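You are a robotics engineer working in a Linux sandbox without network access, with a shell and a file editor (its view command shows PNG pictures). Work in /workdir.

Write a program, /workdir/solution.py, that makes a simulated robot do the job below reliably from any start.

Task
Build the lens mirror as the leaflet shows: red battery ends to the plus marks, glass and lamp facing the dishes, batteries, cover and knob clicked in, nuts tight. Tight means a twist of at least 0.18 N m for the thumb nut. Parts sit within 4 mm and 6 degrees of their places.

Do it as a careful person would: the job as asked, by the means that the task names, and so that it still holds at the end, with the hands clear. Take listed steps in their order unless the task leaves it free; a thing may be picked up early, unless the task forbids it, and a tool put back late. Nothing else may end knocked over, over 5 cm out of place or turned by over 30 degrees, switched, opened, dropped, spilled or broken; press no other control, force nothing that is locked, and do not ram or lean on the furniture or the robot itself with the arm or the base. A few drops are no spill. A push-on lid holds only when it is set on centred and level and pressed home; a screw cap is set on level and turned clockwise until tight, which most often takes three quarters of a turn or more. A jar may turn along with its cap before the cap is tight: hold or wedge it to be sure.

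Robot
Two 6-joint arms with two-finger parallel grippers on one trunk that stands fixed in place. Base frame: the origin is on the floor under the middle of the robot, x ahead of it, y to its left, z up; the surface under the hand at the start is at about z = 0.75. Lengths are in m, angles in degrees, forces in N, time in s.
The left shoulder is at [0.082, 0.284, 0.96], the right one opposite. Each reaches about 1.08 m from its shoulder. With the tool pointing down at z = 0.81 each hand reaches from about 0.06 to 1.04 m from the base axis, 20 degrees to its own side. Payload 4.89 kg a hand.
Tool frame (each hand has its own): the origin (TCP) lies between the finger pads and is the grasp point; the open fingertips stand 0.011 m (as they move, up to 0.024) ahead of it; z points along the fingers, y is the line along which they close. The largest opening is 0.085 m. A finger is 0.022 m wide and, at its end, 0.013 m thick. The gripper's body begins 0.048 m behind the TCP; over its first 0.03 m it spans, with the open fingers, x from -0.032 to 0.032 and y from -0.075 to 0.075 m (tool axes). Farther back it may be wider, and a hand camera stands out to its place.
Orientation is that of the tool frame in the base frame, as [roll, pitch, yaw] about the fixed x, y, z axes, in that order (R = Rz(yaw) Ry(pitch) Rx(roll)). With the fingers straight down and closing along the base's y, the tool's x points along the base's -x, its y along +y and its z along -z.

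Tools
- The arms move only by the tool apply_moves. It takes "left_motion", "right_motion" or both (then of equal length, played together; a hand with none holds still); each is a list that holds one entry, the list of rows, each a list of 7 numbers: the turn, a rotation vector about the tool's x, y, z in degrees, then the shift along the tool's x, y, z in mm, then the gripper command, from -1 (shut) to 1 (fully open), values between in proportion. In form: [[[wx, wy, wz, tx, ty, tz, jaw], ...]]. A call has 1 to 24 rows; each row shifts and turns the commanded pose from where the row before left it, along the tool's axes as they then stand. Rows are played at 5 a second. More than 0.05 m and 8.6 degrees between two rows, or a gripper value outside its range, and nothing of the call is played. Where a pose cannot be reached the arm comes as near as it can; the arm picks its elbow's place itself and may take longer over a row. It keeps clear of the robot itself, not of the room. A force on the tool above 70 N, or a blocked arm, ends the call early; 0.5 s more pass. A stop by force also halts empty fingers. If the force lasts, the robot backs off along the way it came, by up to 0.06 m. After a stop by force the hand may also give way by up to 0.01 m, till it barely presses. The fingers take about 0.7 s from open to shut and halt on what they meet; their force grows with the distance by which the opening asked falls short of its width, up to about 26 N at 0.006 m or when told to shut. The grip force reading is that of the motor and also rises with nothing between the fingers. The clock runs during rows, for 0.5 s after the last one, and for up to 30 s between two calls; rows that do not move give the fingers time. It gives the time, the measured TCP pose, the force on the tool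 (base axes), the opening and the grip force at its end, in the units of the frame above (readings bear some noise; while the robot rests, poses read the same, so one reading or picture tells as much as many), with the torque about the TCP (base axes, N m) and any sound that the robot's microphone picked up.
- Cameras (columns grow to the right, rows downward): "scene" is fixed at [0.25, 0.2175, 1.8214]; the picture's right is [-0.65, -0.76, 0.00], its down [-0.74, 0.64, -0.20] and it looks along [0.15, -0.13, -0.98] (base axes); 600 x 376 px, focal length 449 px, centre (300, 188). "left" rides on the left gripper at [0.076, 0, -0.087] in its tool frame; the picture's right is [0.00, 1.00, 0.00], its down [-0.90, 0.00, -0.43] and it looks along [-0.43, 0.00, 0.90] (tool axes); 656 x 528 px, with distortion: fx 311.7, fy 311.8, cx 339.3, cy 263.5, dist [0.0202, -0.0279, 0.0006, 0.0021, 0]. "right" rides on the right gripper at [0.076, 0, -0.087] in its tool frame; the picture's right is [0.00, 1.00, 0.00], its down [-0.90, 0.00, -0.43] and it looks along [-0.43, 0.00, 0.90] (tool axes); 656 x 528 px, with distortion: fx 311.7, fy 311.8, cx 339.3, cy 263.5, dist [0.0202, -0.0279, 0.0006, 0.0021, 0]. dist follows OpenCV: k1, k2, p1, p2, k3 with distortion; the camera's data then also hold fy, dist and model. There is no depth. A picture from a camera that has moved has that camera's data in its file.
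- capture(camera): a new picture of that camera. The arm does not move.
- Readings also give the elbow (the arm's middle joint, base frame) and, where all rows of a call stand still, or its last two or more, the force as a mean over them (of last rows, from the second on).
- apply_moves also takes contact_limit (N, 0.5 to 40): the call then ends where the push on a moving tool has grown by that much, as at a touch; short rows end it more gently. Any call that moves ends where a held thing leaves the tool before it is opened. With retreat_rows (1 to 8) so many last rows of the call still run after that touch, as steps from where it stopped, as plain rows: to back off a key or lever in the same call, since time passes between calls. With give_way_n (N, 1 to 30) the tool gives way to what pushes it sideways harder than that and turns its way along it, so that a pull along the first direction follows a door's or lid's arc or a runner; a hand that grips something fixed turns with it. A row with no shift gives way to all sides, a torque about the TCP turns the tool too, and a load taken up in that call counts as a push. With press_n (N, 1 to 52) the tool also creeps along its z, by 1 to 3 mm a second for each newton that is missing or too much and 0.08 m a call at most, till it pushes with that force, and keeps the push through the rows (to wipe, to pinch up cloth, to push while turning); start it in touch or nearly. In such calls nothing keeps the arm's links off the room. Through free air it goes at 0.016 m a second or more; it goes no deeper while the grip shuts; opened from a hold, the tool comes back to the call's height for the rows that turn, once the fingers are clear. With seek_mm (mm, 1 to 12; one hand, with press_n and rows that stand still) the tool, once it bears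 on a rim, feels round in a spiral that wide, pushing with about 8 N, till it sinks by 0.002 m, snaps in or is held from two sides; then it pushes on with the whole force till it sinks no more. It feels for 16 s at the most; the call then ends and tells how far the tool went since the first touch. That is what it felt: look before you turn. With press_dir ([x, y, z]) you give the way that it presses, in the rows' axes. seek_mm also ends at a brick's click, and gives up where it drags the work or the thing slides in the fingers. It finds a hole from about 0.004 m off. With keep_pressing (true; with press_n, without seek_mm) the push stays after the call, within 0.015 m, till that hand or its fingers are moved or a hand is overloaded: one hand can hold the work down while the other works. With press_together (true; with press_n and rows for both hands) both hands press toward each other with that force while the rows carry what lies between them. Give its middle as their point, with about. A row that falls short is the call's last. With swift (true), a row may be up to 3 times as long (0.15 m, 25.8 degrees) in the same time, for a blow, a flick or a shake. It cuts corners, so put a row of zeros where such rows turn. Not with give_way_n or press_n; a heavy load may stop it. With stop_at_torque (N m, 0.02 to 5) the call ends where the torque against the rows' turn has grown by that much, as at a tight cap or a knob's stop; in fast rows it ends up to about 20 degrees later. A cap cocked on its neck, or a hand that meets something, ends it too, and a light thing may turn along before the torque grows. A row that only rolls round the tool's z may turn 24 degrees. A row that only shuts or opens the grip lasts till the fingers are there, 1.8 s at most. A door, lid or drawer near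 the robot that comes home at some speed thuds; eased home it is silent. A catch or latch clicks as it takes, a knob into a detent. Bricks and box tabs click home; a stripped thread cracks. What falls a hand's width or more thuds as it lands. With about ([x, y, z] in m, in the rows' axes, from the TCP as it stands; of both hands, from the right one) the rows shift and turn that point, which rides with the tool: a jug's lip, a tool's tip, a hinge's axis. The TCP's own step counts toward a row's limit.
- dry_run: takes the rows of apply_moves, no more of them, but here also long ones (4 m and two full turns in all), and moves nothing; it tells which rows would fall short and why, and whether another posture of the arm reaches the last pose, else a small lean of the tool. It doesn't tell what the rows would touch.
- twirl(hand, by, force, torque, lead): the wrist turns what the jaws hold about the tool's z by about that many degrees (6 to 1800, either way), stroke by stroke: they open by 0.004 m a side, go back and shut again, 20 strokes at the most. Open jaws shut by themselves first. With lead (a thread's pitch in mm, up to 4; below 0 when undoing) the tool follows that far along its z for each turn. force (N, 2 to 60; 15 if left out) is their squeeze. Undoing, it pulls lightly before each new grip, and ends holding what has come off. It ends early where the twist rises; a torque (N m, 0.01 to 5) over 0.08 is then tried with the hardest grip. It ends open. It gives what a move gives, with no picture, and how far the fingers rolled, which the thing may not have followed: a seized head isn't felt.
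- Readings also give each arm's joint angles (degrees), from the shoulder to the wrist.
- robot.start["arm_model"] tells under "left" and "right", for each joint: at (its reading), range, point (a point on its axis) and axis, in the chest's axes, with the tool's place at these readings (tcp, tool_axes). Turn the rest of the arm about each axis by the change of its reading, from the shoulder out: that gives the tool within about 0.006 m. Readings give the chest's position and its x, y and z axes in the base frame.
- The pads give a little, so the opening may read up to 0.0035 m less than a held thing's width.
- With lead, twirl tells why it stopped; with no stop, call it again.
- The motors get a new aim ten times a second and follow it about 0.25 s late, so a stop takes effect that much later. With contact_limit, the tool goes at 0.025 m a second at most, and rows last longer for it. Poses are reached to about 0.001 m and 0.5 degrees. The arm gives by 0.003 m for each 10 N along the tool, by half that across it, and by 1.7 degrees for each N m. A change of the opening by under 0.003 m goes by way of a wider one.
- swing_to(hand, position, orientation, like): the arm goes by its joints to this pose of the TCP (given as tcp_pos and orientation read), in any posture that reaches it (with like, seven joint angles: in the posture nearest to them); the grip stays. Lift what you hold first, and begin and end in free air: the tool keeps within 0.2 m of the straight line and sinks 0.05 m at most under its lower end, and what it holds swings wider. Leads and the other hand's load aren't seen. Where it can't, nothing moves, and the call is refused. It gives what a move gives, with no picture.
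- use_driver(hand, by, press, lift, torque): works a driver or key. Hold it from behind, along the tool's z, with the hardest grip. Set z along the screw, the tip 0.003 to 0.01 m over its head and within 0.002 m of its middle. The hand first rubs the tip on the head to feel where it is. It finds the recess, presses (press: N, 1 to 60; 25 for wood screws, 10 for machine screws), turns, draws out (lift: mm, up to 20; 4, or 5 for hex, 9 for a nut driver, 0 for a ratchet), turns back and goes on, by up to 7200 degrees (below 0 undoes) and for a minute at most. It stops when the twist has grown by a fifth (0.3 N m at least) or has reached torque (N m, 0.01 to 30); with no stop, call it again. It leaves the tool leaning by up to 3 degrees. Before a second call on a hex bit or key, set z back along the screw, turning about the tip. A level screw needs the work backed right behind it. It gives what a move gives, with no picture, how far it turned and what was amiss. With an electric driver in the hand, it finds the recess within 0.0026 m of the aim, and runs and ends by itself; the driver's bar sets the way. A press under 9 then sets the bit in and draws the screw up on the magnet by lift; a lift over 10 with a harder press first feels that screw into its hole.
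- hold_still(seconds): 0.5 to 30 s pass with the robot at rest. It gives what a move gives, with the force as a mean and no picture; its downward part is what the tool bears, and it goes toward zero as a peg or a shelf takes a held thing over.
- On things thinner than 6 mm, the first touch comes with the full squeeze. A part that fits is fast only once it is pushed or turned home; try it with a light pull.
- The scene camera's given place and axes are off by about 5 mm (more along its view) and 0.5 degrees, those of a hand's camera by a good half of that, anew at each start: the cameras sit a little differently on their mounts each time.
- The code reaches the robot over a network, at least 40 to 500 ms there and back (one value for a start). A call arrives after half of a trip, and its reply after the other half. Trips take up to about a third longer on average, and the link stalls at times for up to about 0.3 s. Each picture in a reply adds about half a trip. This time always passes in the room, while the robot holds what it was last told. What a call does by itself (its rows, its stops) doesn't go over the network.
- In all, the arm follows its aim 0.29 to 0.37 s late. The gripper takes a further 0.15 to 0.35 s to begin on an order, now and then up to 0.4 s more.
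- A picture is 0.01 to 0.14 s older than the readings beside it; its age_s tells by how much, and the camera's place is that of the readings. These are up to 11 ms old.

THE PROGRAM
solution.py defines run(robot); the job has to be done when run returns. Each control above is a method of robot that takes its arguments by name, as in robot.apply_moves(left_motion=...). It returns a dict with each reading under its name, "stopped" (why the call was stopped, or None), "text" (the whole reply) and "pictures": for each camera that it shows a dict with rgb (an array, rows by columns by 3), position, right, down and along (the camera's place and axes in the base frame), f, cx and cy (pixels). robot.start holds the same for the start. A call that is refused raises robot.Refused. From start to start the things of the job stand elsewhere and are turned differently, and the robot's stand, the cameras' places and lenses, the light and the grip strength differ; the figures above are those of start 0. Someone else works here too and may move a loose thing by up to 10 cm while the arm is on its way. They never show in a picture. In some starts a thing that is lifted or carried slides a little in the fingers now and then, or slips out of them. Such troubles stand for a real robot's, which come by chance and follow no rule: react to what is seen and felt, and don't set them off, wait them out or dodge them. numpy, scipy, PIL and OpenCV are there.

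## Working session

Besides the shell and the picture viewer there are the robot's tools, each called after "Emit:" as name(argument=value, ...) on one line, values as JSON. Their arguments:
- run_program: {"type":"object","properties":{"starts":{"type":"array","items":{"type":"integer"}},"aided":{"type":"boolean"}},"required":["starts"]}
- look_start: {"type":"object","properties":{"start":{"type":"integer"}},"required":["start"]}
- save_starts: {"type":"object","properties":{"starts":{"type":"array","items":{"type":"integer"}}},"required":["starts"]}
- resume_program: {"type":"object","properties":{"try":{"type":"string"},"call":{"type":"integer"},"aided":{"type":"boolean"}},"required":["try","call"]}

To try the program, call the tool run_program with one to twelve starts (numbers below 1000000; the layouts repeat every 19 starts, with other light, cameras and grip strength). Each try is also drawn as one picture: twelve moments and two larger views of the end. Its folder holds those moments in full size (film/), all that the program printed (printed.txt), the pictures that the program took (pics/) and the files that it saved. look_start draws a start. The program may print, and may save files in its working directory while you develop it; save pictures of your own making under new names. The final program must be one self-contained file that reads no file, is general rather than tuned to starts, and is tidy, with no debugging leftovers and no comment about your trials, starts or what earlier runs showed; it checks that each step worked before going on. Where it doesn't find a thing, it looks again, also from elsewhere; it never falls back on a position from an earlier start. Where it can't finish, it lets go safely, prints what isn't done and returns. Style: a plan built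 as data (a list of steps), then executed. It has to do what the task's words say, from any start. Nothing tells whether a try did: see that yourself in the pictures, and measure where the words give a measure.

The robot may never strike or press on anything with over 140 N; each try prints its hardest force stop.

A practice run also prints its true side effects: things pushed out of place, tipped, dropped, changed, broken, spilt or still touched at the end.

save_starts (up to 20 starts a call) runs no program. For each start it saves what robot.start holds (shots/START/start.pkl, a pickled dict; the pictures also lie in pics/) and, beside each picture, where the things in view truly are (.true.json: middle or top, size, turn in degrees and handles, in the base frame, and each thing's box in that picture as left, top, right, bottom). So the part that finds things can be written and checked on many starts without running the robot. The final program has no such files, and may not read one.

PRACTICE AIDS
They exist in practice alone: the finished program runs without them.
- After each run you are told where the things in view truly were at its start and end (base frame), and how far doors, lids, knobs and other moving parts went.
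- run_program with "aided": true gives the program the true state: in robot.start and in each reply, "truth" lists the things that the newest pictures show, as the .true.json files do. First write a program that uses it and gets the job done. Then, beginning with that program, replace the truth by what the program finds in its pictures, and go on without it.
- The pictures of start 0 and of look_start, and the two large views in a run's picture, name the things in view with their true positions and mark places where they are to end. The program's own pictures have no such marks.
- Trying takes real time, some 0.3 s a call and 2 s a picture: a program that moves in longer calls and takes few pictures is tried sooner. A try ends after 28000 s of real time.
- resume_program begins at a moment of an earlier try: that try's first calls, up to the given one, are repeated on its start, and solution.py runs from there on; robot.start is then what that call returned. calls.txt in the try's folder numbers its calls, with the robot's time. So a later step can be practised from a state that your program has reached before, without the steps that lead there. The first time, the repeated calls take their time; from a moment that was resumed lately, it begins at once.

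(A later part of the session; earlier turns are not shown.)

```bash
cd /workdir; cat src/f_bench.py
```

```text
# ---------------------------------------------------------------------------------------------------------------
# What stands where, and where the hands have room
# ---------------------------------------------------------------------------------------------------------------

COMFORT = 12 * MM
APPROACH = 45 * MM
NUDGE = 30 * MM
NO_LOAD = np.zeros((0, 3))


@dataclass(eq=False)
class Part:
    kind: Kind
    pose: np.ndarray
    built: bool = False

    def solids(self):
        return self.kind.solids(self.pose)

    def middle(self):
        corners = self.kind.corners(self.pose)
        return (corners.min(0) + corners.max(0)) / 2

    def overlaps(self, other):
        points = carry(self.pose, 0.7 * self.kind.skin + 0.3 * self.kind.skin.mean(0))
        return any((solid.clearance(points) < 0).any() for solid in other.solids())


@dataclass
class Grasp:
    """How an arm takes a part: `hold` is the tool's pose in the part's frame, `opening` that on the way down."""
    arm: Arm
    part: Part
    grip: Grip
    hold: np.ndarray
    opening: float

    @property
    def let_go(self):
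        """The opening that frees the part."""
        return (self.grip.width + 5) * MM

    @property
    def load(self):
        """Points on the held part, in the tool frame."""
        return carry(inverse(self.hold), self.part.kind.skin)

    def firm(self):
        """Whether the shut fingers stand as far apart as they do on the part."""
        return -3.5 * MM < self.arm.gap - self.grip.width * MM < 2.5 * MM


def cheapest_first(options):
    """Sorts pairs of (costs, option) by the sum of the costs, working these out only as far as it has to.

    An option with an infinite cost is left out.
    """
    heap = [(0.0, index, iter(costs), option) for index, (costs, option) in enumerate(options)]
    while heap:
        total, index, costs, option = heapq.heappop(heap)
        cost = next(costs, None)
        if cost is None:
            yield option
        elif np.isfinite(cost):
            heapq.heappush(heap, (total + cost, index, costs, option))


class Bench:
    """The parts and whatever else is in the way, in the foot's frame.

    astray: for each kind of which a part has been lost from sight, that part as it was last.
    seats: for the kind that is being built in, the seats that are still empty.
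    failures: the hands and poses with which a part could not be taken.
    """

    def __init__(self):
        self.parts, self.leaflet, self.failures = [], [], []
        self.astray, self.seats = {}, {}

    def loose(self, kind):
        return [part for part in self.parts if part.kind.proper is kind and not part.built]

    def lose(self, part):
        self.parts.remove(part)
        self.astray[part.kind.proper] = part

    def places(self, kind, but=None):
        """The empty racks of a kind; if such a part is astray, also where it stood and the empty seats near there."""
        places, lost = list(kind.racks), self.astray.get(kind)
        if lost:
            places += [seat for seat in self.seats.get(kind, ()) if np.linalg.norm((seat - lost.pose)[:2, 3]) < 60 * MM]
            places += [lost.pose] if lost.kind.racks else []
        taken = [part.pose for part in self.parts if part.kind is kind and part is not but]
        return [pose for pose in places if all(distance(pose, other) > 10 * MM for other in taken)]

    def blockers(self, but=None):
        """What may hide a part from a camera, the foot aside."""
        others = [solid for part in self.parts if part is not but for solid in part.solids()]
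        return BOARD_FITTINGS + self.leaflet + others

    def obstacles(self, but=None):
        """All that a hand has to keep clear of, with the places where a part that is astray may stand.

        Beside the parts stand other people's things, which it stays above.
        """
        maybe = [solid for kind in self.astray for pose in self.places(kind) for solid in kind.solids(pose)]
        sides = []
        for side in (1, -1):
            edge = max([445] + [side * part.middle()[1] / MM + 70 for part in self.parts])
            sides += [box(-250, 400, side * (edge - 25), side * 900, -40, -22),
                      box(-250, 400, side * edge, side * 900, -40, 100)]
        return self.blockers(but) + FOOT_SOLIDS + [TABLE, BOARD, KNOB_SHAFT] + maybe + sides

    @staticmethod
    def gaps(arm, tool, joints, opening, obstacles, load=NO_LOAD):
        """How near the hand, its load (points in the tool frame) and the forearm come to the obstacles."""
        points, radii = hand_balls(round(opening, 3))
        forearm = carry(arm.frame, arm.links.forearm(joints))
        points, radii = carry(tool, np.r_[points, load]), np.r_[radii, np.zeros(len(load))]
        return np.r_[clearances(points, radii, obstacles, COMFORT),
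                     clearances(forearm, np.full(len(forearm), LINK_RADIUS), obstacles, COMFORT)]

    def burden(self, arm, tool, opening, obstacles, load=NO_LOAD):
        """How cramped, far out or far round a pose is for an arm; infinite if it is out of reach or touches something."""
        joints = arm.joints_for(tool)
        gaps = self.gaps(arm, tool, joints, opening, obstacles, load) if joints is not None else np.zeros(1)
        if (gaps < 1 * MM).any():
            return np.inf
        failures = sum(side == arm.side and distance(tool, failed) < 0.06 and apart(tool, failed) < 25
                       for side, failed in self.failures)
        stretch = max((60 - joints[2]) / 25, (joints[2] - 145) / 15, 0) ** 2
        return (4 * (1 - gaps / COMFORT) ** 3).sum() + stretch + abs(joints[-1] - arm.joints[-1]) / 400 + 3 * failures

    def grasps(self, arms, parts, seats=()):
        """The ways to take one of some parts, the best first: such that it can be set into one of the seats, if any."""
        obstacles = {part: self.obstacles(part) for part in parts}
        known = {}

        def burden(grasp, tool, opening):
            key = grasp.arm, grasp.part, opening, (np.round(tool, 4) + 0.0).tobytes()
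            if key not in known:
                known[key] = self.burden(grasp.arm, tool, opening, obstacles[grasp.part])
            return known[key]

        def costs(grasp, awkwardness):
            yield awkwardness + max(-5 * grasp.arm.outward * grasp.part.middle()[1], 0.0)
            for height, weight in ((0.0, 1.0), (APPROACH / 2, 0.1), (APPROACH, 0.1)):
                yield weight * burden(grasp, grasp.part.pose @ raised(grasp.hold, height), grasp.opening)
            if seats:
                yield min(burden(grasp, seat @ grasp.hold, grasp.let_go) for seat in seats)

        options = [(Grasp(arm, part, grip, hold, (grip.width + spare) * MM), awkwardness + narrowness)
                   for part in parts for grip, hold, awkwardness in holds(part.kind) if grip.builds or not seats
                   for arm in arms for spare, narrowness in ((12, 0.0), (6, 1.0))]
        return cheapest_first((costs(*option), option[0]) for option in options)

    def good_seats(self, grasp, seats, release=0.0):
        """Those of some seats over which the fingers can let go of the held part, the best first."""
        obstacles = self.obstacles(grasp.part)
        return cheapest_first(([self.burden(grasp.arm, raised(seat, release) @ grasp.hold, grasp.let_go, obstacles)], seat)
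                              for seat in seats)

    def room(self, part, pose):
        """How far a part at a pose would be from others, and the hand over it from tall ones; less if far from the middle."""
        points = np.r_[carry(pose, part.kind.skin[::3]), [pose[:3, 3] + 0.09 * UP]]
        gaps = clearances(points, np.r_[np.zeros(len(points) - 1), 0.06], self.blockers(part) + FOOT_SOLIDS, 0.03)
        return gaps.min(initial=0.03) - 0.05 * abs(pose[0, 3])

    @staticmethod
    def goes_in_rack(part, righting):
        """A fallen post does not, as long as nobody knows on which side its groove is."""
        return part.kind is FLAT_MIRROR if righting else bool(part.kind.racks)

    def free_spots(self, part, righting=False):
        """The poses in which a part can be set down, as it lies or righted: in a rack, or where the board is roomiest.

        The mirror is righted by one of its tabs, which has to be well up for the hand to clear the table.
        """
        kind, stance = part.kind.righted if righting else (part.kind, np.eye(4))
        spins = SPINS[::3] if kind.twins is SPINS else EITHER_WAY
        if self.goes_in_rack(part, righting):
            return [rack @ spin @ turn('x', roll) @ stance for rack in self.places(kind, but=part)
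                    for spin in spins for roll in ((35, -35) if righting else (0,))]
        spots = [place(x, y, 0, yaw) @ raised(stance, BOARD_TOP - part.kind.corners(stance)[:, 2].min())
                 for x in range(-80, 101, 20) for y in range(-280, 281, 20) for yaw in (0, 90)]
        spots = [spot for spot in spots
                 if (ground(part.kind.corners(spot)) == BOARD_TOP).all() and distance(spot, part.pose) > 30 * MM]
        spots.sort(key=lambda spot: 0.04 * distance(spot, part.pose) - self.room(part, spot))
        return [at(spot[:3, 3], spin @ spot) for spot in spots[:30:3] for spin in spins]

    def nudges(self, arms, part):
        """The ways to push a part to where it has more room, the best first: (arm, the tool's first pose, its last).

        The shut fingertips push just under its top. A part that stands on edge is pushed over.
        """
        obstacles, skin = self.obstacles(part), carry(part.pose, part.kind.skin)

        def pushes(way):
            """The fingertips' places behind the part, and how far each is off its middle."""
            local = carry(inverse(way), skin)
            for share, depth in itertools.product((0, 0.3, -0.3), (6 * MM, 3 * MM)):
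                side = local[:, 1].mean() + share * np.ptp(local[:, 1])
                ahead = local[np.abs(local[:, 1] - side) < 15 * MM]
                height = ahead[:, 2].max() - depth
                yield way @ shift(ahead[ahead[:, 2] > height, 0].min() - 17 * MM, side, height), abs(share) - 200 * depth

        def costs(arm, tools, cost):
            yield cost + 2 * arm.outward * (0.5 * arm.outward - part.middle()[1])
            yield from (self.burden(arm, tool, 0.0, obstacles) for tool in tools)

        options = []
        for way in SPINS[::2]:
            move = shift(*NUDGE * way[:3, 0])
            crowding = 10 - 150 * self.room(part, move @ part.pose) - 6 * abs(way[:3, 0] @ part.pose[:3, 2])
            for (tips, cost), spin, lean, arm in itertools.product(pushes(way), SPINS[::6], (0, 30, -30), arms):
                first = tips @ spin @ turn('y', lean) @ POINTING_DOWN @ shift(-np.sign(lean) * -11 * MM, 0, -tip_reach(0.0))
                options.append((costs(arm, (first, move @ first), crowding + cost + abs(lean) / 30), (arm, first, move @ first)))
        return cheapest_first(options)

    def hoists(self, grasp, goal):
        """The poses near a high goal in which the held part is still low over the bench, the best first."""
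        obstacles = self.obstacles(grasp.part)
        low = raised(goal, 13 * MM - carry(goal, grasp.load)[:, 2].min())

        def costs(tool):
            yield 20 * distance(tool, low) + 3 * distance(tool, grasp.arm.pose) + 10 * max(low[0, 3] - tool[0, 3], 0)
            yield 5 * self.burden(grasp.arm, tool, grasp.grip.width * MM, obstacles, grasp.load)

        tools = [shift(*reach * spin[:2, 0]) @ low for reach in np.arange(0.06, 0.2, 0.02) for spin in SPINS[::2]]
        return cheapest_first((costs(tool), tool) for tool in tools)

    def routes(self, arm, goal, grasp=None):
        """The clear ways to a goal (up, across and down) as the poses of their rows, the lowest first.

        A held part is carried round tall things where it can be, so that it would not fall far.
        """
        start = arm.pose
        obstacles = self.obstacles(grasp and grasp.part)
        load = grasp.load if grasp else NO_LOAD
        gap = grasp.grip.width * MM if grasp else arm.opening

        def passes(tools, joints, margin):
            """The joint angles at the last of some poses; None if one of them is out of reach or cramped."""
            for tool in tools:
                joints = arm.joints_for(tool, joints)
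                if joints is None or (self.gaps(arm, tool, joints, gap, obstacles, load) < margin).any():
                    return None
            return joints

        lowest = np.r_[load, [[0, 0, tip_reach(gap)]]]
        hanging = max(-carry(at(0.0, tool), lowest)[:, 2].min() for tool in (start, goal))
        floor = max(min(start[2, 3], goal[2, 3]), hanging + (12 if grasp else 35) * MM)
        turning = heading(goal @ inverse(start))
        tilt = apart(turn('z', turning) @ start, goal)
        aside = np.cross(UP, unit((goal - start)[:3, 3] * (1, 1, 0)))
        bends = [width * MM * aside for width in ((0, 50, -50, 100, -100, 150, -150) if grasp else (0,))]
        for height in floor + np.arange(0, 0.36, 0.02):
            first, last = (raised(tool, max(height - tool[2, 3], 0.0)) for tool in (start, goal))
            for spin, bend in itertools.product((turning, turning - np.copysign(360, turning)), bends):
                count = int(max((distance(first, last) + np.linalg.norm(bend)) / (15 * MM), (abs(spin) + tilt) / 8)) + 2
                joints = passes(sweep(first, last, np.linspace(0, 1, count), spin, bend), arm.joints, 9 * MM)
                down = sweep(last, goal, np.linspace(0, 1, int(distance(last, goal) / (20 * MM)) + 1, endpoint=False))
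                if joints is not None and passes(down, joints, 0.0) is not None:
                    yield eased(start, first) + eased(first, last, spin, bend) + eased(last, goal)
                    break

    def viewpoints(self, arm, points, others, avoid):
        """The poses from which an arm's camera sees some points past others, from a side not yet used; the best first."""
        obstacles = self.obstacles()
        middle = (points.min(0) + points.max(0)) / 2
        near = 0.17 + 0.7 * np.linalg.norm(np.ptp(points, axis=0))

        def costs(camera, awkwardness):
            yield awkwardness + 5 * sum(max(0.0, 1 - angle_between(camera[:3, 2], view.pose[:3, 2]) / 35) for view in avoid)
            yield 5 * np.any([solid.hides(camera[:3, 3], points) for solid in others + [TABLE]], 0).mean()
            yield 5 * self.burden(arm, raised(camera @ inverse(arm.mount), -10 * MM), WIDEST, obstacles)

        options = []
        for yaw, pitch, extra in itertools.product(range(0, 360, 30), (0, 20), (0.0, 0.06, 0.12)):
            camera = turn('z', yaw) @ turn('y', pitch) @ POINTING_DOWN @ arm.mount
            camera = at(middle - (near + extra) * camera[:3, 2], camera)
            options.append((costs(camera, 8 * extra + pitch / 60), camera @ inverse(arm.mount)))
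        return cheapest_first(options)
```

```bash
cd /workdir; sed -n 1,360p src/g_build.py
```

```text
# ---------------------------------------------------------------------------------------------------------------
# Getting about, and looking
# ---------------------------------------------------------------------------------------------------------------

KIT = {POST: 2, MIRROR: 1, BAR: 1, BLUE_DISH: 1, GREEN_DISH: 1, BATTERY: 3, KNOB: 1, NUT: 2, COVER: 1}
FALLEN = {POST: FALLEN_POST, MIRROR: FLAT_MIRROR, NUT: NUT_ON_RIM}
FOOT_HEIGHT = 0.75 - TABLE_TOP

# Where the left camera stands (mm) and how its hand is turned (yaw, pitch); the right one mirrors it.
# The first looks are in the base frame, the others in the foot's.
FIRST_LOOKS = [((400, 280, 1230), 0, 12), ((520, 120, 1250), 0, 20), ((380, 100, 1250), 0, 0)]
SURVEY_LOOKS = [((-100, 360, 317), 0, 0), ((170, 360, 317), 0, 25), ((170, 130, 317), 0, 25), ((-100, 130, 317), 0, 0)]
CALIBRATION_LOOKS = [((-120, -44, 215), 20, -5), ((-25, 95, 260), -75, 5), ((75, 65, 260), -140, 5),
                     ((55, -32, 250), -30, 40)]
SEARCH_SPOTS = [np.array([x, y, 0.0]) * MM for y in (0, 170, 340, -170, -340) for x in (180, 30, -120)]


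class Scout:
    """Moves the hands through free air, and keeps track of what stands on the bench."""

    def __init__(self, robot):
        self.arms = [Arm(robot, side) for side in ('left', 'right')]
        self.bench = Bench()
        self.grasp = None

    def travel(self, arm, goal, beyond=None, rest=4):
        """Takes a hand to a goal by a clear way, if there is one from which it could go on to a pose beyond.

        Returns whether it did.
        """
        for other in self.arms:
            if other is not arm and distance(other.pose, other.home) > 0.02:
                self.park(other)
        onward = [goal] if beyond is None else eased(goal, raised(beyond, -8 * MM))
        with contextlib.suppress(OutOfReach):
            for poses in itertools.islice(self.bench.routes(arm, goal, self.grasp), 0, 6, 2):
                if arm.can_follow(poses + onward):
                    arm.glide(poses, rest)
                    return True
        return False

    def park(self, arm):
        for _ in range(4):
            with contextlib.suppress(OutOfReach):
                for poses in self.bench.routes(arm, arm.home):
                    if arm.can_follow(poses + [arm.home]):
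                        return arm.glide(poses)
            if arm.pose[2, 3] < arm.home[2, 3]:
                arm.rise(30 * MM)
        raise Trouble(f'the {arm.side} hand has no clear way back')

    def look_from(self, arm, tools):
        """A list with the picture from the first of some poses that the arm can get to, or with none."""
        for tool in itertools.islice(tools, 12):
            if self.travel(arm, tool, rest=0 if arm.opening < WIDEST else 4):
                arm.set_opening(WIDEST)
                return [arm.capture()]
        return []

    def look_round(self, arm, looks, frame=np.eye(4)):
        """Pictures from those of some camera places that the arm can get to, or near to."""
        views, obstacles = [], self.bench.obstacles()

        def roomy(tool):
            return np.isfinite(self.bench.burden(arm, tool, WIDEST, obstacles))

        for (x, y, z), yaw, pitch in looks:
            camera = turn('z', arm.outward * yaw) @ turn('y', pitch) @ POINTING_DOWN @ arm.mount
            tool = frame @ at(np.array([x, arm.outward * y, z]) * MM, camera) @ inverse(arm.mount)
            tools = (shift(ahead, 0, height) @ tool for ahead in (0.0, 0.05) for height in (0.0, 0.04, 0.08))
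            views += self.look_from(arm, filter(roomy, tools))
        return views

    def look_at(self, arms, points, but=(), count=2):
        """Pictures of some points from different sides, by the first of some arms that has room to take them."""
        others = [solid for part in self.bench.parts if part not in but for solid in part.solids()]
        views = []
        for arm in arms:
            for _ in range(count - len(views)):
                views += self.look_from(arm, self.bench.viewpoints(arm, points, others + self.bench.leaflet, views))
        return views

    def look_about(self, spot):
        """Pictures of the ground round a spot."""
        points = np.array([*spot[:2], ground(spot)]) + np.array([[-50, -50, 0], [0, 0, 10], [50, 50, 0]]) * MM
        return self.look_at(sorted(self.arms, key=lambda arm: -arm.outward * spot[1]), points, count=3)

    def calibrate_on(self, arm, views):
        """Calibrates an arm on its views. If the foot then misses their edges, it is found anew for a second try."""
        arm.align()
        blockers, foot = self.bench.blockers(), np.eye(4)
        for _ in range(2):
            arm.frame, arm.camera_error = calibrate(inverse(foot) @ arm.frame, views, blockers)
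            for view in views:
                view.place(arm.frame, arm.camera_error)
            if fit(FOOT, np.eye(4), views, blockers, np.zeros(6), (1.5,)).share > 0.7:
                return
            foot = find_foot(views)
            if foot is None:
                break
        raise Trouble(f'the {arm.side} camera does not make out the foot')

    def get_bearings(self):
        """Finds the foot, calibrates both cameras on it, and finds the leaflet and the parts."""
        base = shift(-0.47, 0, -FOOT_HEIGHT)
        for arm in self.arms:
            arm.frame = base
            arm.go_to(raised(arm.pose, max(0.0, 1.12 - arm.reading[2, 3])))
        views = {arm: [] for arm in self.arms}
        for look in FIRST_LOOKS:
            for arm in self.arms[::-1]:
                views[arm] += self.look_round(arm, [look], base)
            foot = find_foot(sum(views.values(), []))
            if foot is not None:
                break
        else:
            raise Trouble('the foot is not to be seen')
        self.bench.parts = [Part(kind, rack) for kind in KIT for rack in kind.racks]
        for arm in self.arms:
            arm.frame = inverse(foot) @ base
        overview = []
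        for arm in self.arms:
            views[arm] += self.look_round(arm, SURVEY_LOOKS)
            overview += views[arm]
            views[arm] += self.look_round(arm, CALIBRATION_LOOKS)
            self.calibrate_on(arm, views[arm])
        self.bench.parts, self.bench.leaflet = [], [find_leaflet(overview) or LEAFLET_AT_NEAREST]
        self.take_stock(sum(views.values(), []))

    def refit(self, part, views, doubt, reaches=(6, 3, 2, 1.5), pivot=None, drop=0):
        """Fits a part anew, beginning from its pose or some mm under it."""
        if part.kind is MIRROR and len(views) == 1:
            # A hand over the mirror sees it edge on, and so does not see how it is turned about its own axis.
            doubt = (*doubt[:3], 0, *doubt[4:])
        blockers = self.bench.blockers(part) + FOOT_SOLIDS
        return fit(part.kind, raised(part.pose, -drop * MM), views, blockers, doubt, reaches, pivot)

    def take_stock(self, views):
        """Corrects the loose parts by some pictures, strikes out those that are gone, and searches for missing ones."""
        bench = self.bench
        for part in [part for part in bench.parts if not part.built]:
            found = self.refit(part, views, (2, 2, 1, 2, 2, 2), (4, 2.5, 1.5))
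            if np.count_nonzero(found.seen > 30) > 1:
                if found.share > 0.7:
                    part.pose = found.pose
                elif found.share < 0.25:
                    bench.lose(part)
        for kind in KIT if views else ():
            self.search_for(kind, views)

    def search_for(self, kind, views):
        """Adds the missing parts of a kind that some pictures show. One that has gone astray may have fallen over."""
        bench = self.bench
        known = [part for part in bench.parts if part.kind.proper is kind]
        stances = [kind] + ([FALLEN[kind]] if kind in FALLEN and kind in bench.astray else [])
        finds = [(found.score * (1.5 if stance is kind else 1), Part(stance, found.pose))
                 for stance in stances if len(known) < KIT[kind]
                 for found in find_parts(stance, views, bench.blockers(), KIT[kind] - len(known), bench.places(stance))]
        for _, part in sorted(finds, key=lambda find: -find[0]):
            if len(known) < KIT[kind] and not any(map(part.overlaps, known)):
                # A nut that seems to have sunk into the ground by the height of its collar lies on its head.
                if part.kind is NUT and part.pose[2, 3] < ground(part.pose[:3, 3]) + 4.8 * MM:
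                    part.kind = NUT_ON_HEAD
                known.append(part)
                bench.parts.append(part)
                bench.astray.pop(kind, None)

    def searches(self, kind):
        """Sets of new pictures in which a part may show: where one last was, from high up, and spot by spot."""
        if kind in self.bench.astray:
            yield self.look_about(self.bench.astray[kind].middle())
        yield [view for arm in self.arms for view in self.look_round(arm, SURVEY_LOOKS)]
        yield from map(self.look_about, SEARCH_SPOTS)

    def locate(self, kind):
        """The loose parts of a kind. They are looked for if one has gone astray, or if none is known."""
        if kind in self.bench.astray or not self.bench.loose(kind):
            for views in self.searches(kind):
                self.take_stock(views)
                if kind not in self.bench.astray and self.bench.loose(kind):
                    break
        self.bench.astray.pop(kind, None)
        if not self.bench.loose(kind):
            raise Missing(f'no {kind.name} is to be seen')
        return self.bench.loose(kind)

    def look_closely(self, arm, parts, count):
        points = np.vstack([carry(part.pose, part.kind.skin[::9]) for part in parts])
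        views = self.look_at(sorted(self.arms, key=lambda other: other is not arm), points, parts, count)
        if not views:
            raise Trouble('the hands have no room to look')
        return views

    def inspect(self, arm, parts):
        """Looks at parts from two sides and fits them anew. Returns those that are not to be made out."""
        views, unclear = self.look_closely(arm, parts, 2), []
        for part in parts:
            doubt = (0.3, 0.3, 2, 2, 2, 2) if part.kind is POST else (2, 2, 2, 2, 2, 2)
            found = likeliest([self.refit(part, views, doubt, drop=drop) for drop in (0, 6, -6)])
            if found.share > 0.4:
                part.pose = found.pose
            else:
                unclear.append(part)
        return unclear


# ---------------------------------------------------------------------------------------------------------------
# Taking, carrying and putting down
# ---------------------------------------------------------------------------------------------------------------

class Handler(Scout):
    """Handles one part at a time: that of `grasp`."""

    def approach(self, parts, seats):
        """Brings a hand over one of some parts. Returns the grasp, and whether it can put it into one of the seats."""
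        for aims in (seats, ()):
            tried = []
            for grasp in self.bench.grasps(self.arms, parts, aims):
                arm, goal = grasp.arm, grasp.part.pose @ grasp.hold
                if not any(side == arm.side and distance(goal, other) < 0.03 and apart(goal, other) < 10
                           for side, other in tried):
                    tried.append((arm.side, goal))
                    arm.set_opening(grasp.opening)
                    if self.travel(arm, grasp.part.pose @ raised(grasp.hold, APPROACH), goal):
                        return grasp, bool(aims)
        self.nudge(parts[0])
        raise Trouble(f'the fingers had no room at the {parts[0].kind.name}')

    def nudge(self, part):
        """Gently pushes a part that the fingers cannot get round, if it is still there. It then has to be found again."""
        gone = self.inspect(self.arms[int(part.middle()[1] < 0)], [part])
        for arm, first, last in () if gone else itertools.islice(self.bench.nudges(self.arms, part), 0, 60, 5):
            arm.set_opening(0.0)
            if self.travel(arm, raised(first, 30 * MM), first):
                self.bench.failures.append((arm.side, first))
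                if not arm.feel(first, 4, 3 * MM):
                    arm.feel(last, 6, 2 * MM)
                arm.rise(APPROACH)
                break
        self.bench.lose(part)

    def pick_up(self, grasp):
        """With the hand over a part: sees that it still lies there, grips it and lifts it."""
        arm, part = grasp.arm, grasp.part
        found = self.refit(part, [arm.capture()], (2, 2, 1, 3, 3, 3))
        if found.share < 0.45 or distance(found.pose, part.pose) > 4 * MM:
            self.bench.lose(part)
            raise Trouble(f'the {part.kind.name} is no longer where it was')
        part.pose = found.pose
        goal = part.pose @ grasp.hold
        try:
            arm.settle(part.pose @ raised(grasp.hold, APPROACH - 5 * MM))
            if arm.feel(goal, 6, 4 * MM) and distance(arm.pose, goal) > 3 * MM:
                raise Trouble(f'the fingers met something on their way to the {part.kind.name}')
            arm.settle(goal)
            miss = (inverse(goal) @ arm.pose)[:3, 3]
            grasp.hold = grasp.hold @ shift(miss[0], 0, miss[2])
            arm.set_opening(0.0)
            if not grasp.firm() or arm.rise(30 * MM) or not grasp.firm():
                raise Trouble(f'the {part.kind.name} did not come up with the fingers')
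        except Trouble:
            self.bench.failures.append((arm.side, goal))
            self.bench.lose(part)
            arm.set_opening(grasp.opening)
            arm.rise(APPROACH)
            raise
        self.grasp = grasp

    def fetch(self, kind, seats):
        """Takes a part so that it can go into one of some seats; where that cannot be, it is first laid elsewhere.

        A part that has fallen over is righted first, and one that has fallen on the foot is taken before others.
        """
        for _ in range(7):
            parts = self.locate(kind)
            fallen = [part for part in parts if part.kind.righted]
            on_foot = [part for part in parts if (ground(part.kind.corners(part.pose)) > BOARD_TOP).any()]
            aims = self.bench.free_spots(fallen[0], righting=True) if fallen else seats
            grasp, suits = self.approach(fallen[:1] or on_foot or parts, aims)
            self.pick_up(grasp)
            if not suits:
                self.lay_aside()
            elif fallen:
                self.stand_up()
            else:
                return
        raise Trouble(f'the {kind.name} cannot be held as it has to be')

    def check_held(self):
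        if not self.grasp.firm():
            raise Trouble(f'the {self.grasp.part.kind.name} slipped from the fingers')

    def measure_hold(self):
        """Takes a picture to see how the part sits in the fingers, and where the foot is."""
        self.check_held()
        arm, part = self.grasp.arm, self.grasp.part
        view = arm.capture()
        part.pose = view.tool @ inverse(self.grasp.hold)
        closing = view.tool[:3, 1]
        level = unit(np.cross(closing, UP))
        pads = with_axes(carry(view.tool, (tip_reach(arm.gap) - 8 * MM) * UP), [level, closing, np.cross(level, closing)])
        still = self.refit(part, [view], (1.5, 0.3, 0.5, 0.4, 1.5, 0.7), (4, 2.5, 1.5), pads)
        overlap = (part.kind.corners(part.pose)[:, 2].max() - pads[2, 3]) / MM + 8
        slid = [self.refit(part, [view], (2.5, 0.3, 6, 0.4, 12, 0.7), (12, 8, 5, 3, 2, 1.5), pads, drop)
                for drop in np.arange(0, min(overlap - 4, 37), 6)]
        found = likeliest([still] + slid)
        if found.share < 0.35:
            raise Trouble(f'the {part.kind.name} is not to be made out in the fingers')
        part.pose = found.pose
        self.grasp.hold = inverse(part.pose) @ view.tool
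        foot = fit(FOOT, np.eye(4), [view], self.bench.blockers(), (0.7, 0.7, 0.1, 0, 0, 0.3), (4, 2.5, 1.5))
        if foot.share > 0.7 and foot.matched.sum() > 80:
            arm.frame = inverse(foot.pose) @ arm.frame

    def keep_low(self, goal):
        """Carries the held part to beside a high goal before it is raised, so that it would not fall far on the way."""
        arm = self.grasp.arm
        if carry(goal, self.grasp.load)[:, 2].min() > 80 * MM > carry(arm.pose, self.grasp.load)[:, 2].min():
            any(self.travel(arm, tool, rest=0) for tool in itertools.islice(self.bench.hoists(self.grasp, goal), 3))

    def carry_over(self, seats, height, release):
        """Carries the held part to a height over the best of some seats. Returns that seat."""
        grasp = self.grasp
        for seat in itertools.islice(self.bench.good_seats(grasp, seats, release), 12):
            goal = raised(seat, height) @ grasp.hold
            self.keep_low(goal)
            if self.travel(grasp.arm, goal, raised(seat, release) @ grasp.hold):
                self.measure_hold()
                return seat
        raise Trouble(f'the {grasp.part.kind.name} sits awkwardly in the fingers')

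    def line_up(self, seat, height):
        """Holds the part exactly at a height over a seat, as it is seen to sit in the fingers."""
        grasp = self.grasp
        for _ in range(4):
            aimed = grasp.hold
            grasp.arm.settle(raised(seat, height) @ aimed)
            self.measure_hold()
            if distance(inverse(aimed), inverse(grasp.hold)) < 1 * MM:
                return grasp.arm.settle(raised(seat, height) @ grasp.hold)
        raise Trouble(f'the {grasp.part.kind.name} does not keep still in the fingers')

    def hold_over(self, seats, height, release=0.0):
        """Carries the held part to a height over the best of some seats, lined up with it. Returns that seat."""
        seat = self.carry_over(seats, height + 15 * MM, release)
        if next(self.bench.good_seats(self.grasp, [seat], release), None) is None:
            seat = self.carry_over(seats, height + 15 * MM, release)
        self.line_up(seat, height)
        return seat

    def height_over(self, seat):
        return (self.grasp.arm.pose @ inverse(self.grasp.hold) - seat)[2, 3]

    def let_go(self, spare=0.0):
        """Opens the fingers, with some room to spare, and draws them clear of the part. Returns the part."""
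        grasp, self.grasp = self.grasp, None
        arm, part = grasp.arm, grasp.part
        part.pose = arm.pose @ inverse(grasp.hold)
        arm.set_opening(grasp.let_go + spare)
        one_finger_under = abs(arm.pose[2, 1]) > 0.4
```

```bash
cd /workdir; sed -n 360,700p src/g_build.py
```

```text
        one_finger_under = abs(arm.pose[2, 1]) > 0.4
        if one_finger_under:
            arm.feel(arm.pose @ shift(z=-30 * MM), 12, 5 * MM)
        arm.rise(max(part.kind.corners(part.pose)[:, 2].max() + 40 * MM - arm.pose[2, 3], 20 * MM))
        return part

    def put_down(self, righting=False):
        """Sets the held part down where there is room round it, or into a rack. Returns the part."""
        arm, part = self.grasp.arm, self.grasp.part
        racked = self.bench.goes_in_rack(part, righting)
        depth = (28 if racked else 10) * MM
        spot = self.hold_over(self.bench.free_spots(part, righting), depth)
        arm.lower(depth + 3 * MM, 3, 2 * MM)
        if racked and self.height_over(spot) > 5 * MM:
            arm.press(8, seek_mm=4)
        return self.let_go(10 * MM)

    def lay_aside(self):
        arm = self.grasp.arm
        for part in self.inspect(arm, [self.put_down()]):
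            self.bench.lose(part)

    def stand_up(self):
        """Sets a fallen part down with a quarter turn, and looks how it stands. The fingers tell a post's sides apart."""
        arm, (kind, stance) = self.grasp.arm, self.grasp.part.kind.righted
        roll = turn('z', 90 if kind is POST and arm.gap > 18.9 * MM else 0)
        part = self.put_down(righting=True)
        part.kind, part.pose = kind, part.pose @ inverse(stance) @ roll
        views = self.look_closely(arm, [part], 3)
        self.bench.lose(part)
        self.take_stock(views)

    def recover(self):
        """After trouble: puts down a part that is still held, or notes one that has fallen."""
        if self.grasp and self.grasp.firm():
            try:
                self.lay_aside()
            except Trouble as trouble:
                print(f'  {trouble}')
        if self.grasp and self.grasp.firm():
            self.grasp.arm.lower(0.25, 3, 3 * MM)
            self.bench.lose(self.let_go())
        if self.grasp:
            grasp, self.grasp = self.grasp, None
            grasp.part.pose = grasp.arm.pose @ inverse(grasp.hold)
            self.bench.lose(grasp.part)
            grasp.arm.set_opening(grasp.let_go)
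            grasp.arm.rise(30 * MM)


# ---------------------------------------------------------------------------------------------------------------
# Building
# ---------------------------------------------------------------------------------------------------------------

STUD_TIP = np.array([0, 4, 187]) * MM
NUT_PITCH, NUT_TORQUE, LEAST_NUT_TORQUE, LAST_STROKE = 1.0 * MM, 0.3, 0.2, 60
TRIES = 7


@dataclass(eq=False)
class Step:
    """A step of the leaflet: a part of a kind goes into its seat, in the foot's frame.

    put: the way in which the held part is put there.
    entry: how high over the seat (mm) the part first meets what guides it.
    push: the force (N) that presses it home; none for a part that only has to be let down.
    clicks: whether it clicks in.
    slack: how high over the seat (mm) it may come to rest in the fingers and still count as in.
    release: how high over the seat (mm) the fingers let go of it.
    on_posts: whether its seat goes with the tops of the posts.
    fasten: what is done to it once the fingers have let go.
    """
    name: str
    kind: Kind
    seat: np.ndarray
    put: Callable
    entry: float
    push: float = 0.0
    clicks: bool = False
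    slack: float = 2.0
    release: float = 0.0
    on_posts: bool = False
    fasten: Callable = None

    def met_by(self, part, lift=0.0, most_miss=4.0, most_angle=6.0):
        """Whether a part is near enough (mm, degrees) to this seat, or to a height (mm) over it."""
        kind = self.kind
        axes = [2] if kind.twins is SPINS else [0] if kind.rolls else [0, 2]
        angle = min(max(angle_between(part.pose[:3, axis], (self.seat @ twin)[:3, axis]) for axis in axes)
                    for twin in kind.twins)
        miss = np.linalg.norm(part.middle() - Part(kind, raised(self.seat, lift * MM)).middle())
        return part.kind is kind and miss < most_miss * MM and angle < most_angle

    def begun_by(self, part):
        """Whether a part that nobody has put there lies in this seat, and at most has to be made fast."""
        return self.met_by(part, 3, 6, 15) if self.fasten else self.met_by(part) and not self.clicks


class Builder(Handler):
    """Carries out the steps of a plan. `placed` holds the part that has been put in for each of them so far."""

    def __init__(self, robot, plan):
        super().__init__(robot)
        self.plan, self.placed, self.done = plan, {}, []
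        self.worker = self.arms[0]

    def posts(self):
        return [part for part in self.placed.values() if part.kind is POST]

    def seats(self, step, height=0.0):
        """The poses in which a part is right for a step, or a height (mm) over them."""
        seat = step.seat
        if step.on_posts:
            studs = sorted((carry(post.pose, STUD_TIP) for post in self.posts()), key=lambda stud: stud[1])
            middle = studs[int(seat[1, 3] > 0)] if step.kind is NUT else np.mean(studs, 0)
            across = studs[1] - studs[0]
            seat = at((*middle[:2], seat[2, 3]), turned(np.arctan2(-across[0], across[1]) * UP) @ seat)
        return [raised(seat, height * MM) @ twin for twin in step.kind.twins]

    # -- Putting the held part in ------------------------------------------------------------------------------

    def lay_on(self, step):
        """For a battery: it is laid on its clips."""
        hover = (step.entry + 3) * MM
        self.hold_over(self.seats(step), hover, step.release * MM)
        self.worker.lower(hover - 4 * MM, 3, 2 * MM)
        self.check_held()

    def push_in(self, step):
        """Lowers the part into its seat and presses it home; where it bears on a rim, it feels for the way in."""
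        arm, hover = self.worker, (step.entry + 3) * MM
        seat = self.hold_over(self.seats(step, step.release), hover)

        def home():
            return self.height_over(seat) < step.slack * MM and (not step.clicks or 'snap' in arm.sounds)

        for _ in range(3):
            arm.sounds = ''
            if not arm.lower(9 * MM, 2.5, 1 * MM) and hover > 7 * MM:
                arm.lower(self.height_over(seat) + 2 * MM, 4, 2 * MM)
            self.check_held()
            if step.push or self.height_over(seat) < hover - 9 * MM:
                arm.press(step.push or 5)
            if step.push and not home():
                arm.press(step.push, seek_mm=3)
            self.check_held()
            if home():
                return
            arm.rise(hover + 2 * MM - self.height_over(seat))
            self.line_up(seat, hover)
        raise Trouble(f'the {step.kind.name} does not go in')

    def stand_in(self, step):
        """For a part that has play in its seat: it is set straight once it is in."""
        self.push_in(step)
        upright = step.seat @ self.grasp.hold
        self.worker.go_to(at((*upright[:2, 3], self.worker.pose[2, 3]), upright), rest=2)

    # -- Making it fast ----------------------------------------------------------------------------------------

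    def reach_over(self, tools, opening):
        """Brings the working hand, or else the other, over the roomiest of some poses. Returns that pose."""
        obstacles = self.bench.obstacles()
        for arm in sorted(self.arms, key=lambda arm: arm is not self.worker):
            options = (([self.bench.burden(arm, raised(tool, 25 * MM), opening, obstacles)], tool) for tool in tools)
            for tool in cheapest_first(options):
                arm.set_opening(opening)
                if self.travel(arm, raised(tool, 25 * MM), tool):
                    self.worker = arm
                    return tool
        raise Trouble('the fingers have no room')

    def press_in(self, step, part):
        """Presses a battery into its clips with the shut fingers."""
        part.pose = raised(step.seat, 5 * MM)
        top = raised(step.seat, 7 * MM + tip_reach(0.0))
        tool = self.reach_over([top @ turn('z', yaw) @ POINTING_DOWN for yaw in (90, -90)], 0.0)
        arm = self.worker
        arm.sounds = ''
        arm.settle(raised(tool, 18 * MM))
        arm.lower(20 * MM, 6, 2 * MM)
        arm.press(step.push)
        if 'snap' not in arm.sounds:
            arm.press(2 * step.push)
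        height = (arm.pose - tool)[2, 3]
        arm.rise(30 * MM)
        if 'snap' not in arm.sounds and height > 1.5 * MM:
            self.take_back(step)
            raise Trouble('the battery did not click in')
        part.pose = step.seat

    def centre_on(self, nut, back=0):
        """Sets the open fingers round a nut, turned back by an angle, where a picture shows it: the posts have play."""
        arm, grip = self.worker, NUT.grips[0]
        found = self.refit(nut, [arm.capture()], (4, 4, 0.3, 1, 1, 0), (10, 6, 3, 2, 1.5))
        if found.share > 0.4:
            nut.pose = at(found.pose[:3, 3], np.eye(4))
        middle = raised(nut.pose, grip.tips * MM + tip_reach(grip.width * MM))
        tool = middle @ turn('z', heading(arm.pose @ POINTING_DOWN) + back) @ POINTING_DOWN
        arm.go_to(at((*tool[:2, 3], arm.pose[2, 3]), tool))
        if distance(arm.pose, tool) > 5 * MM and arm.feel(tool, 6, 3 * MM) and distance(arm.pose, tool) > 3 * MM:
            arm.rise(30 * MM)
            raise Trouble('the fingers met something on their way to the nut')
        arm.settle(tool)

    def screw_down(self, step, nut):
        """Turns a nut down its stud, and then on with the hardest grip until it is felt to be tight."""
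        nut.pose = at(nut.pose[:3, 3], np.eye(4))
        top, opening = raised(nut.pose, tip_reach(NUT.grips[0].width * MM)), (NUT.grips[0].width + 12) * MM
        self.reach_over([top @ spin @ POINTING_DOWN for spin in SPINS], opening)
        arm, twist = self.worker, 0.0
        for _ in range(12):
            self.centre_on(nut)
            rolled, stopped = arm.twirl(720, NUT_PITCH, NUT_TORQUE)
            nut.pose = raised(nut.pose, -min(NUT_PITCH * rolled / 360, (nut.pose - step.seat)[2, 3]))
            if stopped:
                arm.set_opening(opening)
                cramped = arm.joints_for(arm.pose @ turn('z', LAST_STROKE), arm.joints) is None
                self.centre_on(nut, LAST_STROKE * cramped)
                arm.set_opening(0.0)
                twist = arm.wring(LAST_STROKE, NUT_TORQUE)
                arm.set_opening(opening)
                break
        arm.rise(30 * MM)
        if twist < LEAST_NUT_TORQUE:
            raise Trouble('the nut does not get tight')

    # -- Following the plan ------------------------------------------------------------------------------------

    def take_back(self, step):
        """Counts the part of a step as loose again, and as lying nobody knows quite where."""
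        self.bench.lose(self.placed.pop(step))

    def check(self, step):
        """Looks whether the part of a step sits right, and how the posts stand by now."""
        part = self.placed[step]
        posts = [post for post in self.posts() if post is not part]
        if part in self.inspect(self.worker, [part] + posts):
            self.take_back(step)
            raise Trouble(f'the {part.kind.name} is not to be seen in its seat')
        if not step.met_by(part):
            if not (step.clicks or step.kind is NUT):
                self.placed.pop(step).built = False
            raise Trouble(f'the {part.kind.name} does not sit right')

    def find_for(self, kind):
        """Finds the loose parts of a kind. One that has slipped into an empty seat counts as put there."""
        steps = [step for step in self.plan if step.kind is kind and step not in self.placed]
        self.bench.seats = {kind: [self.seats(step, 3 if step.fasten else 0)[0] for step in steps]}
        for part, step in itertools.product(self.locate(kind), steps):
            if step.begun_by(part):
                self.placed[step], part.built = part, True

    def carry_out(self, step):
        """One attempt at a step; a part that is in its seat already stays there."""
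        if step not in self.placed:
            self.find_for(step.kind)
        if step not in self.placed:
            self.fetch(step.kind, self.seats(step, step.release))
            self.worker = self.grasp.arm
            step.put(self, step)
            self.placed[step] = self.grasp.part
            self.grasp.part.built = True
            self.let_go()
        if step.fasten:
            step.fasten(self, step, self.placed[step])
        self.check(step)

    def follow_plan(self):
        """Carries out the steps in their order, as far as it can."""
        for step in self.plan:
            for _ in range(TRIES):
                try:
                    self.carry_out(step)
                    break
                except Trouble as trouble:
                    print(f'  {step.name}: {trouble}')
                    self.recover()
                    if isinstance(trouble, Missing):
                        return
            else:
                return
            self.done.append(step)
            print(f'done: {step.name}')

    def review(self):
        """Looks over the whole mirror once more. A step whose part is seen out of place no longer counts as done."""
        steps = [step for step in self.done if step.kind is not BATTERY]
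        unclear = self.inspect(self.worker, [self.placed[step] for step in steps]) if steps else []
        for step in steps:
            if self.placed[step] not in unclear and not step.met_by(self.placed[step]):
                self.done.remove(step)

    def stand_back(self):
        """Puts down whatever is still held, and takes both hands out of the way."""
        for action in (self.recover, *(functools.partial(self.park, arm) for arm in self.arms)):
            try:
                action()
            except Trouble as trouble:
                print(trouble)


def battery_step(name, y):
    return Step(name, BATTERY, place(35, y, -12.5), Builder.lay_on, 20, push=12, release=18.5, fasten=Builder.press_in)


def nut_step(name, y):
    return Step(name, NUT, place(-4, y, 163.2), Builder.push_in, 5, push=5, release=6, on_posts=True,
                fasten=Builder.screw_down)


PLAN = [
    battery_step('middle battery', 0),
    battery_step('left battery', 22),
    battery_step('right battery', -22),
    Step('battery cover', COVER, place(35, 0, -2), Builder.push_in, 2.5, push=14, clicks=True, slack=5),
    Step('dimmer knob', KNOB, place(-42, 0, 8.3), Builder.push_in, 9.5, push=14, clicks=True, slack=5),
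    Step('blue dish', BLUE_DISH, place(-42, 48, 2.2), Builder.push_in, 6, push=6),
    Step('green dish', GREEN_DISH, place(-42, -48, 2.2), Builder.push_in, 6, push=6),
    Step('right post', POST, place(-4, -72, -20, 180), Builder.stand_in, 20, push=8),
    Step('left post', POST, place(-4, 72, -20), Builder.stand_in, 20, push=8),
    Step('mirror', MIRROR, place(-4, 0, 75.3), Builder.stand_in, 78, slack=8, on_posts=True),
    Step('lamp bar', BAR, place(-4, 0, 149.2), Builder.stand_in, 25, on_posts=True),
    nut_step('right nut', -76),
    nut_step('left nut', 76),
]


def run(robot):
    builder = Builder(robot, PLAN)
    try:
        builder.get_bearings()
        builder.follow_plan()
        builder.review()
    except Trouble as trouble:
        print(trouble)
    builder.stand_back()
    left = [step.name for step in PLAN if step not in builder.done]
    print(f'not done: {", ".join(left)}' if left else 'the lens mirror is built')
```

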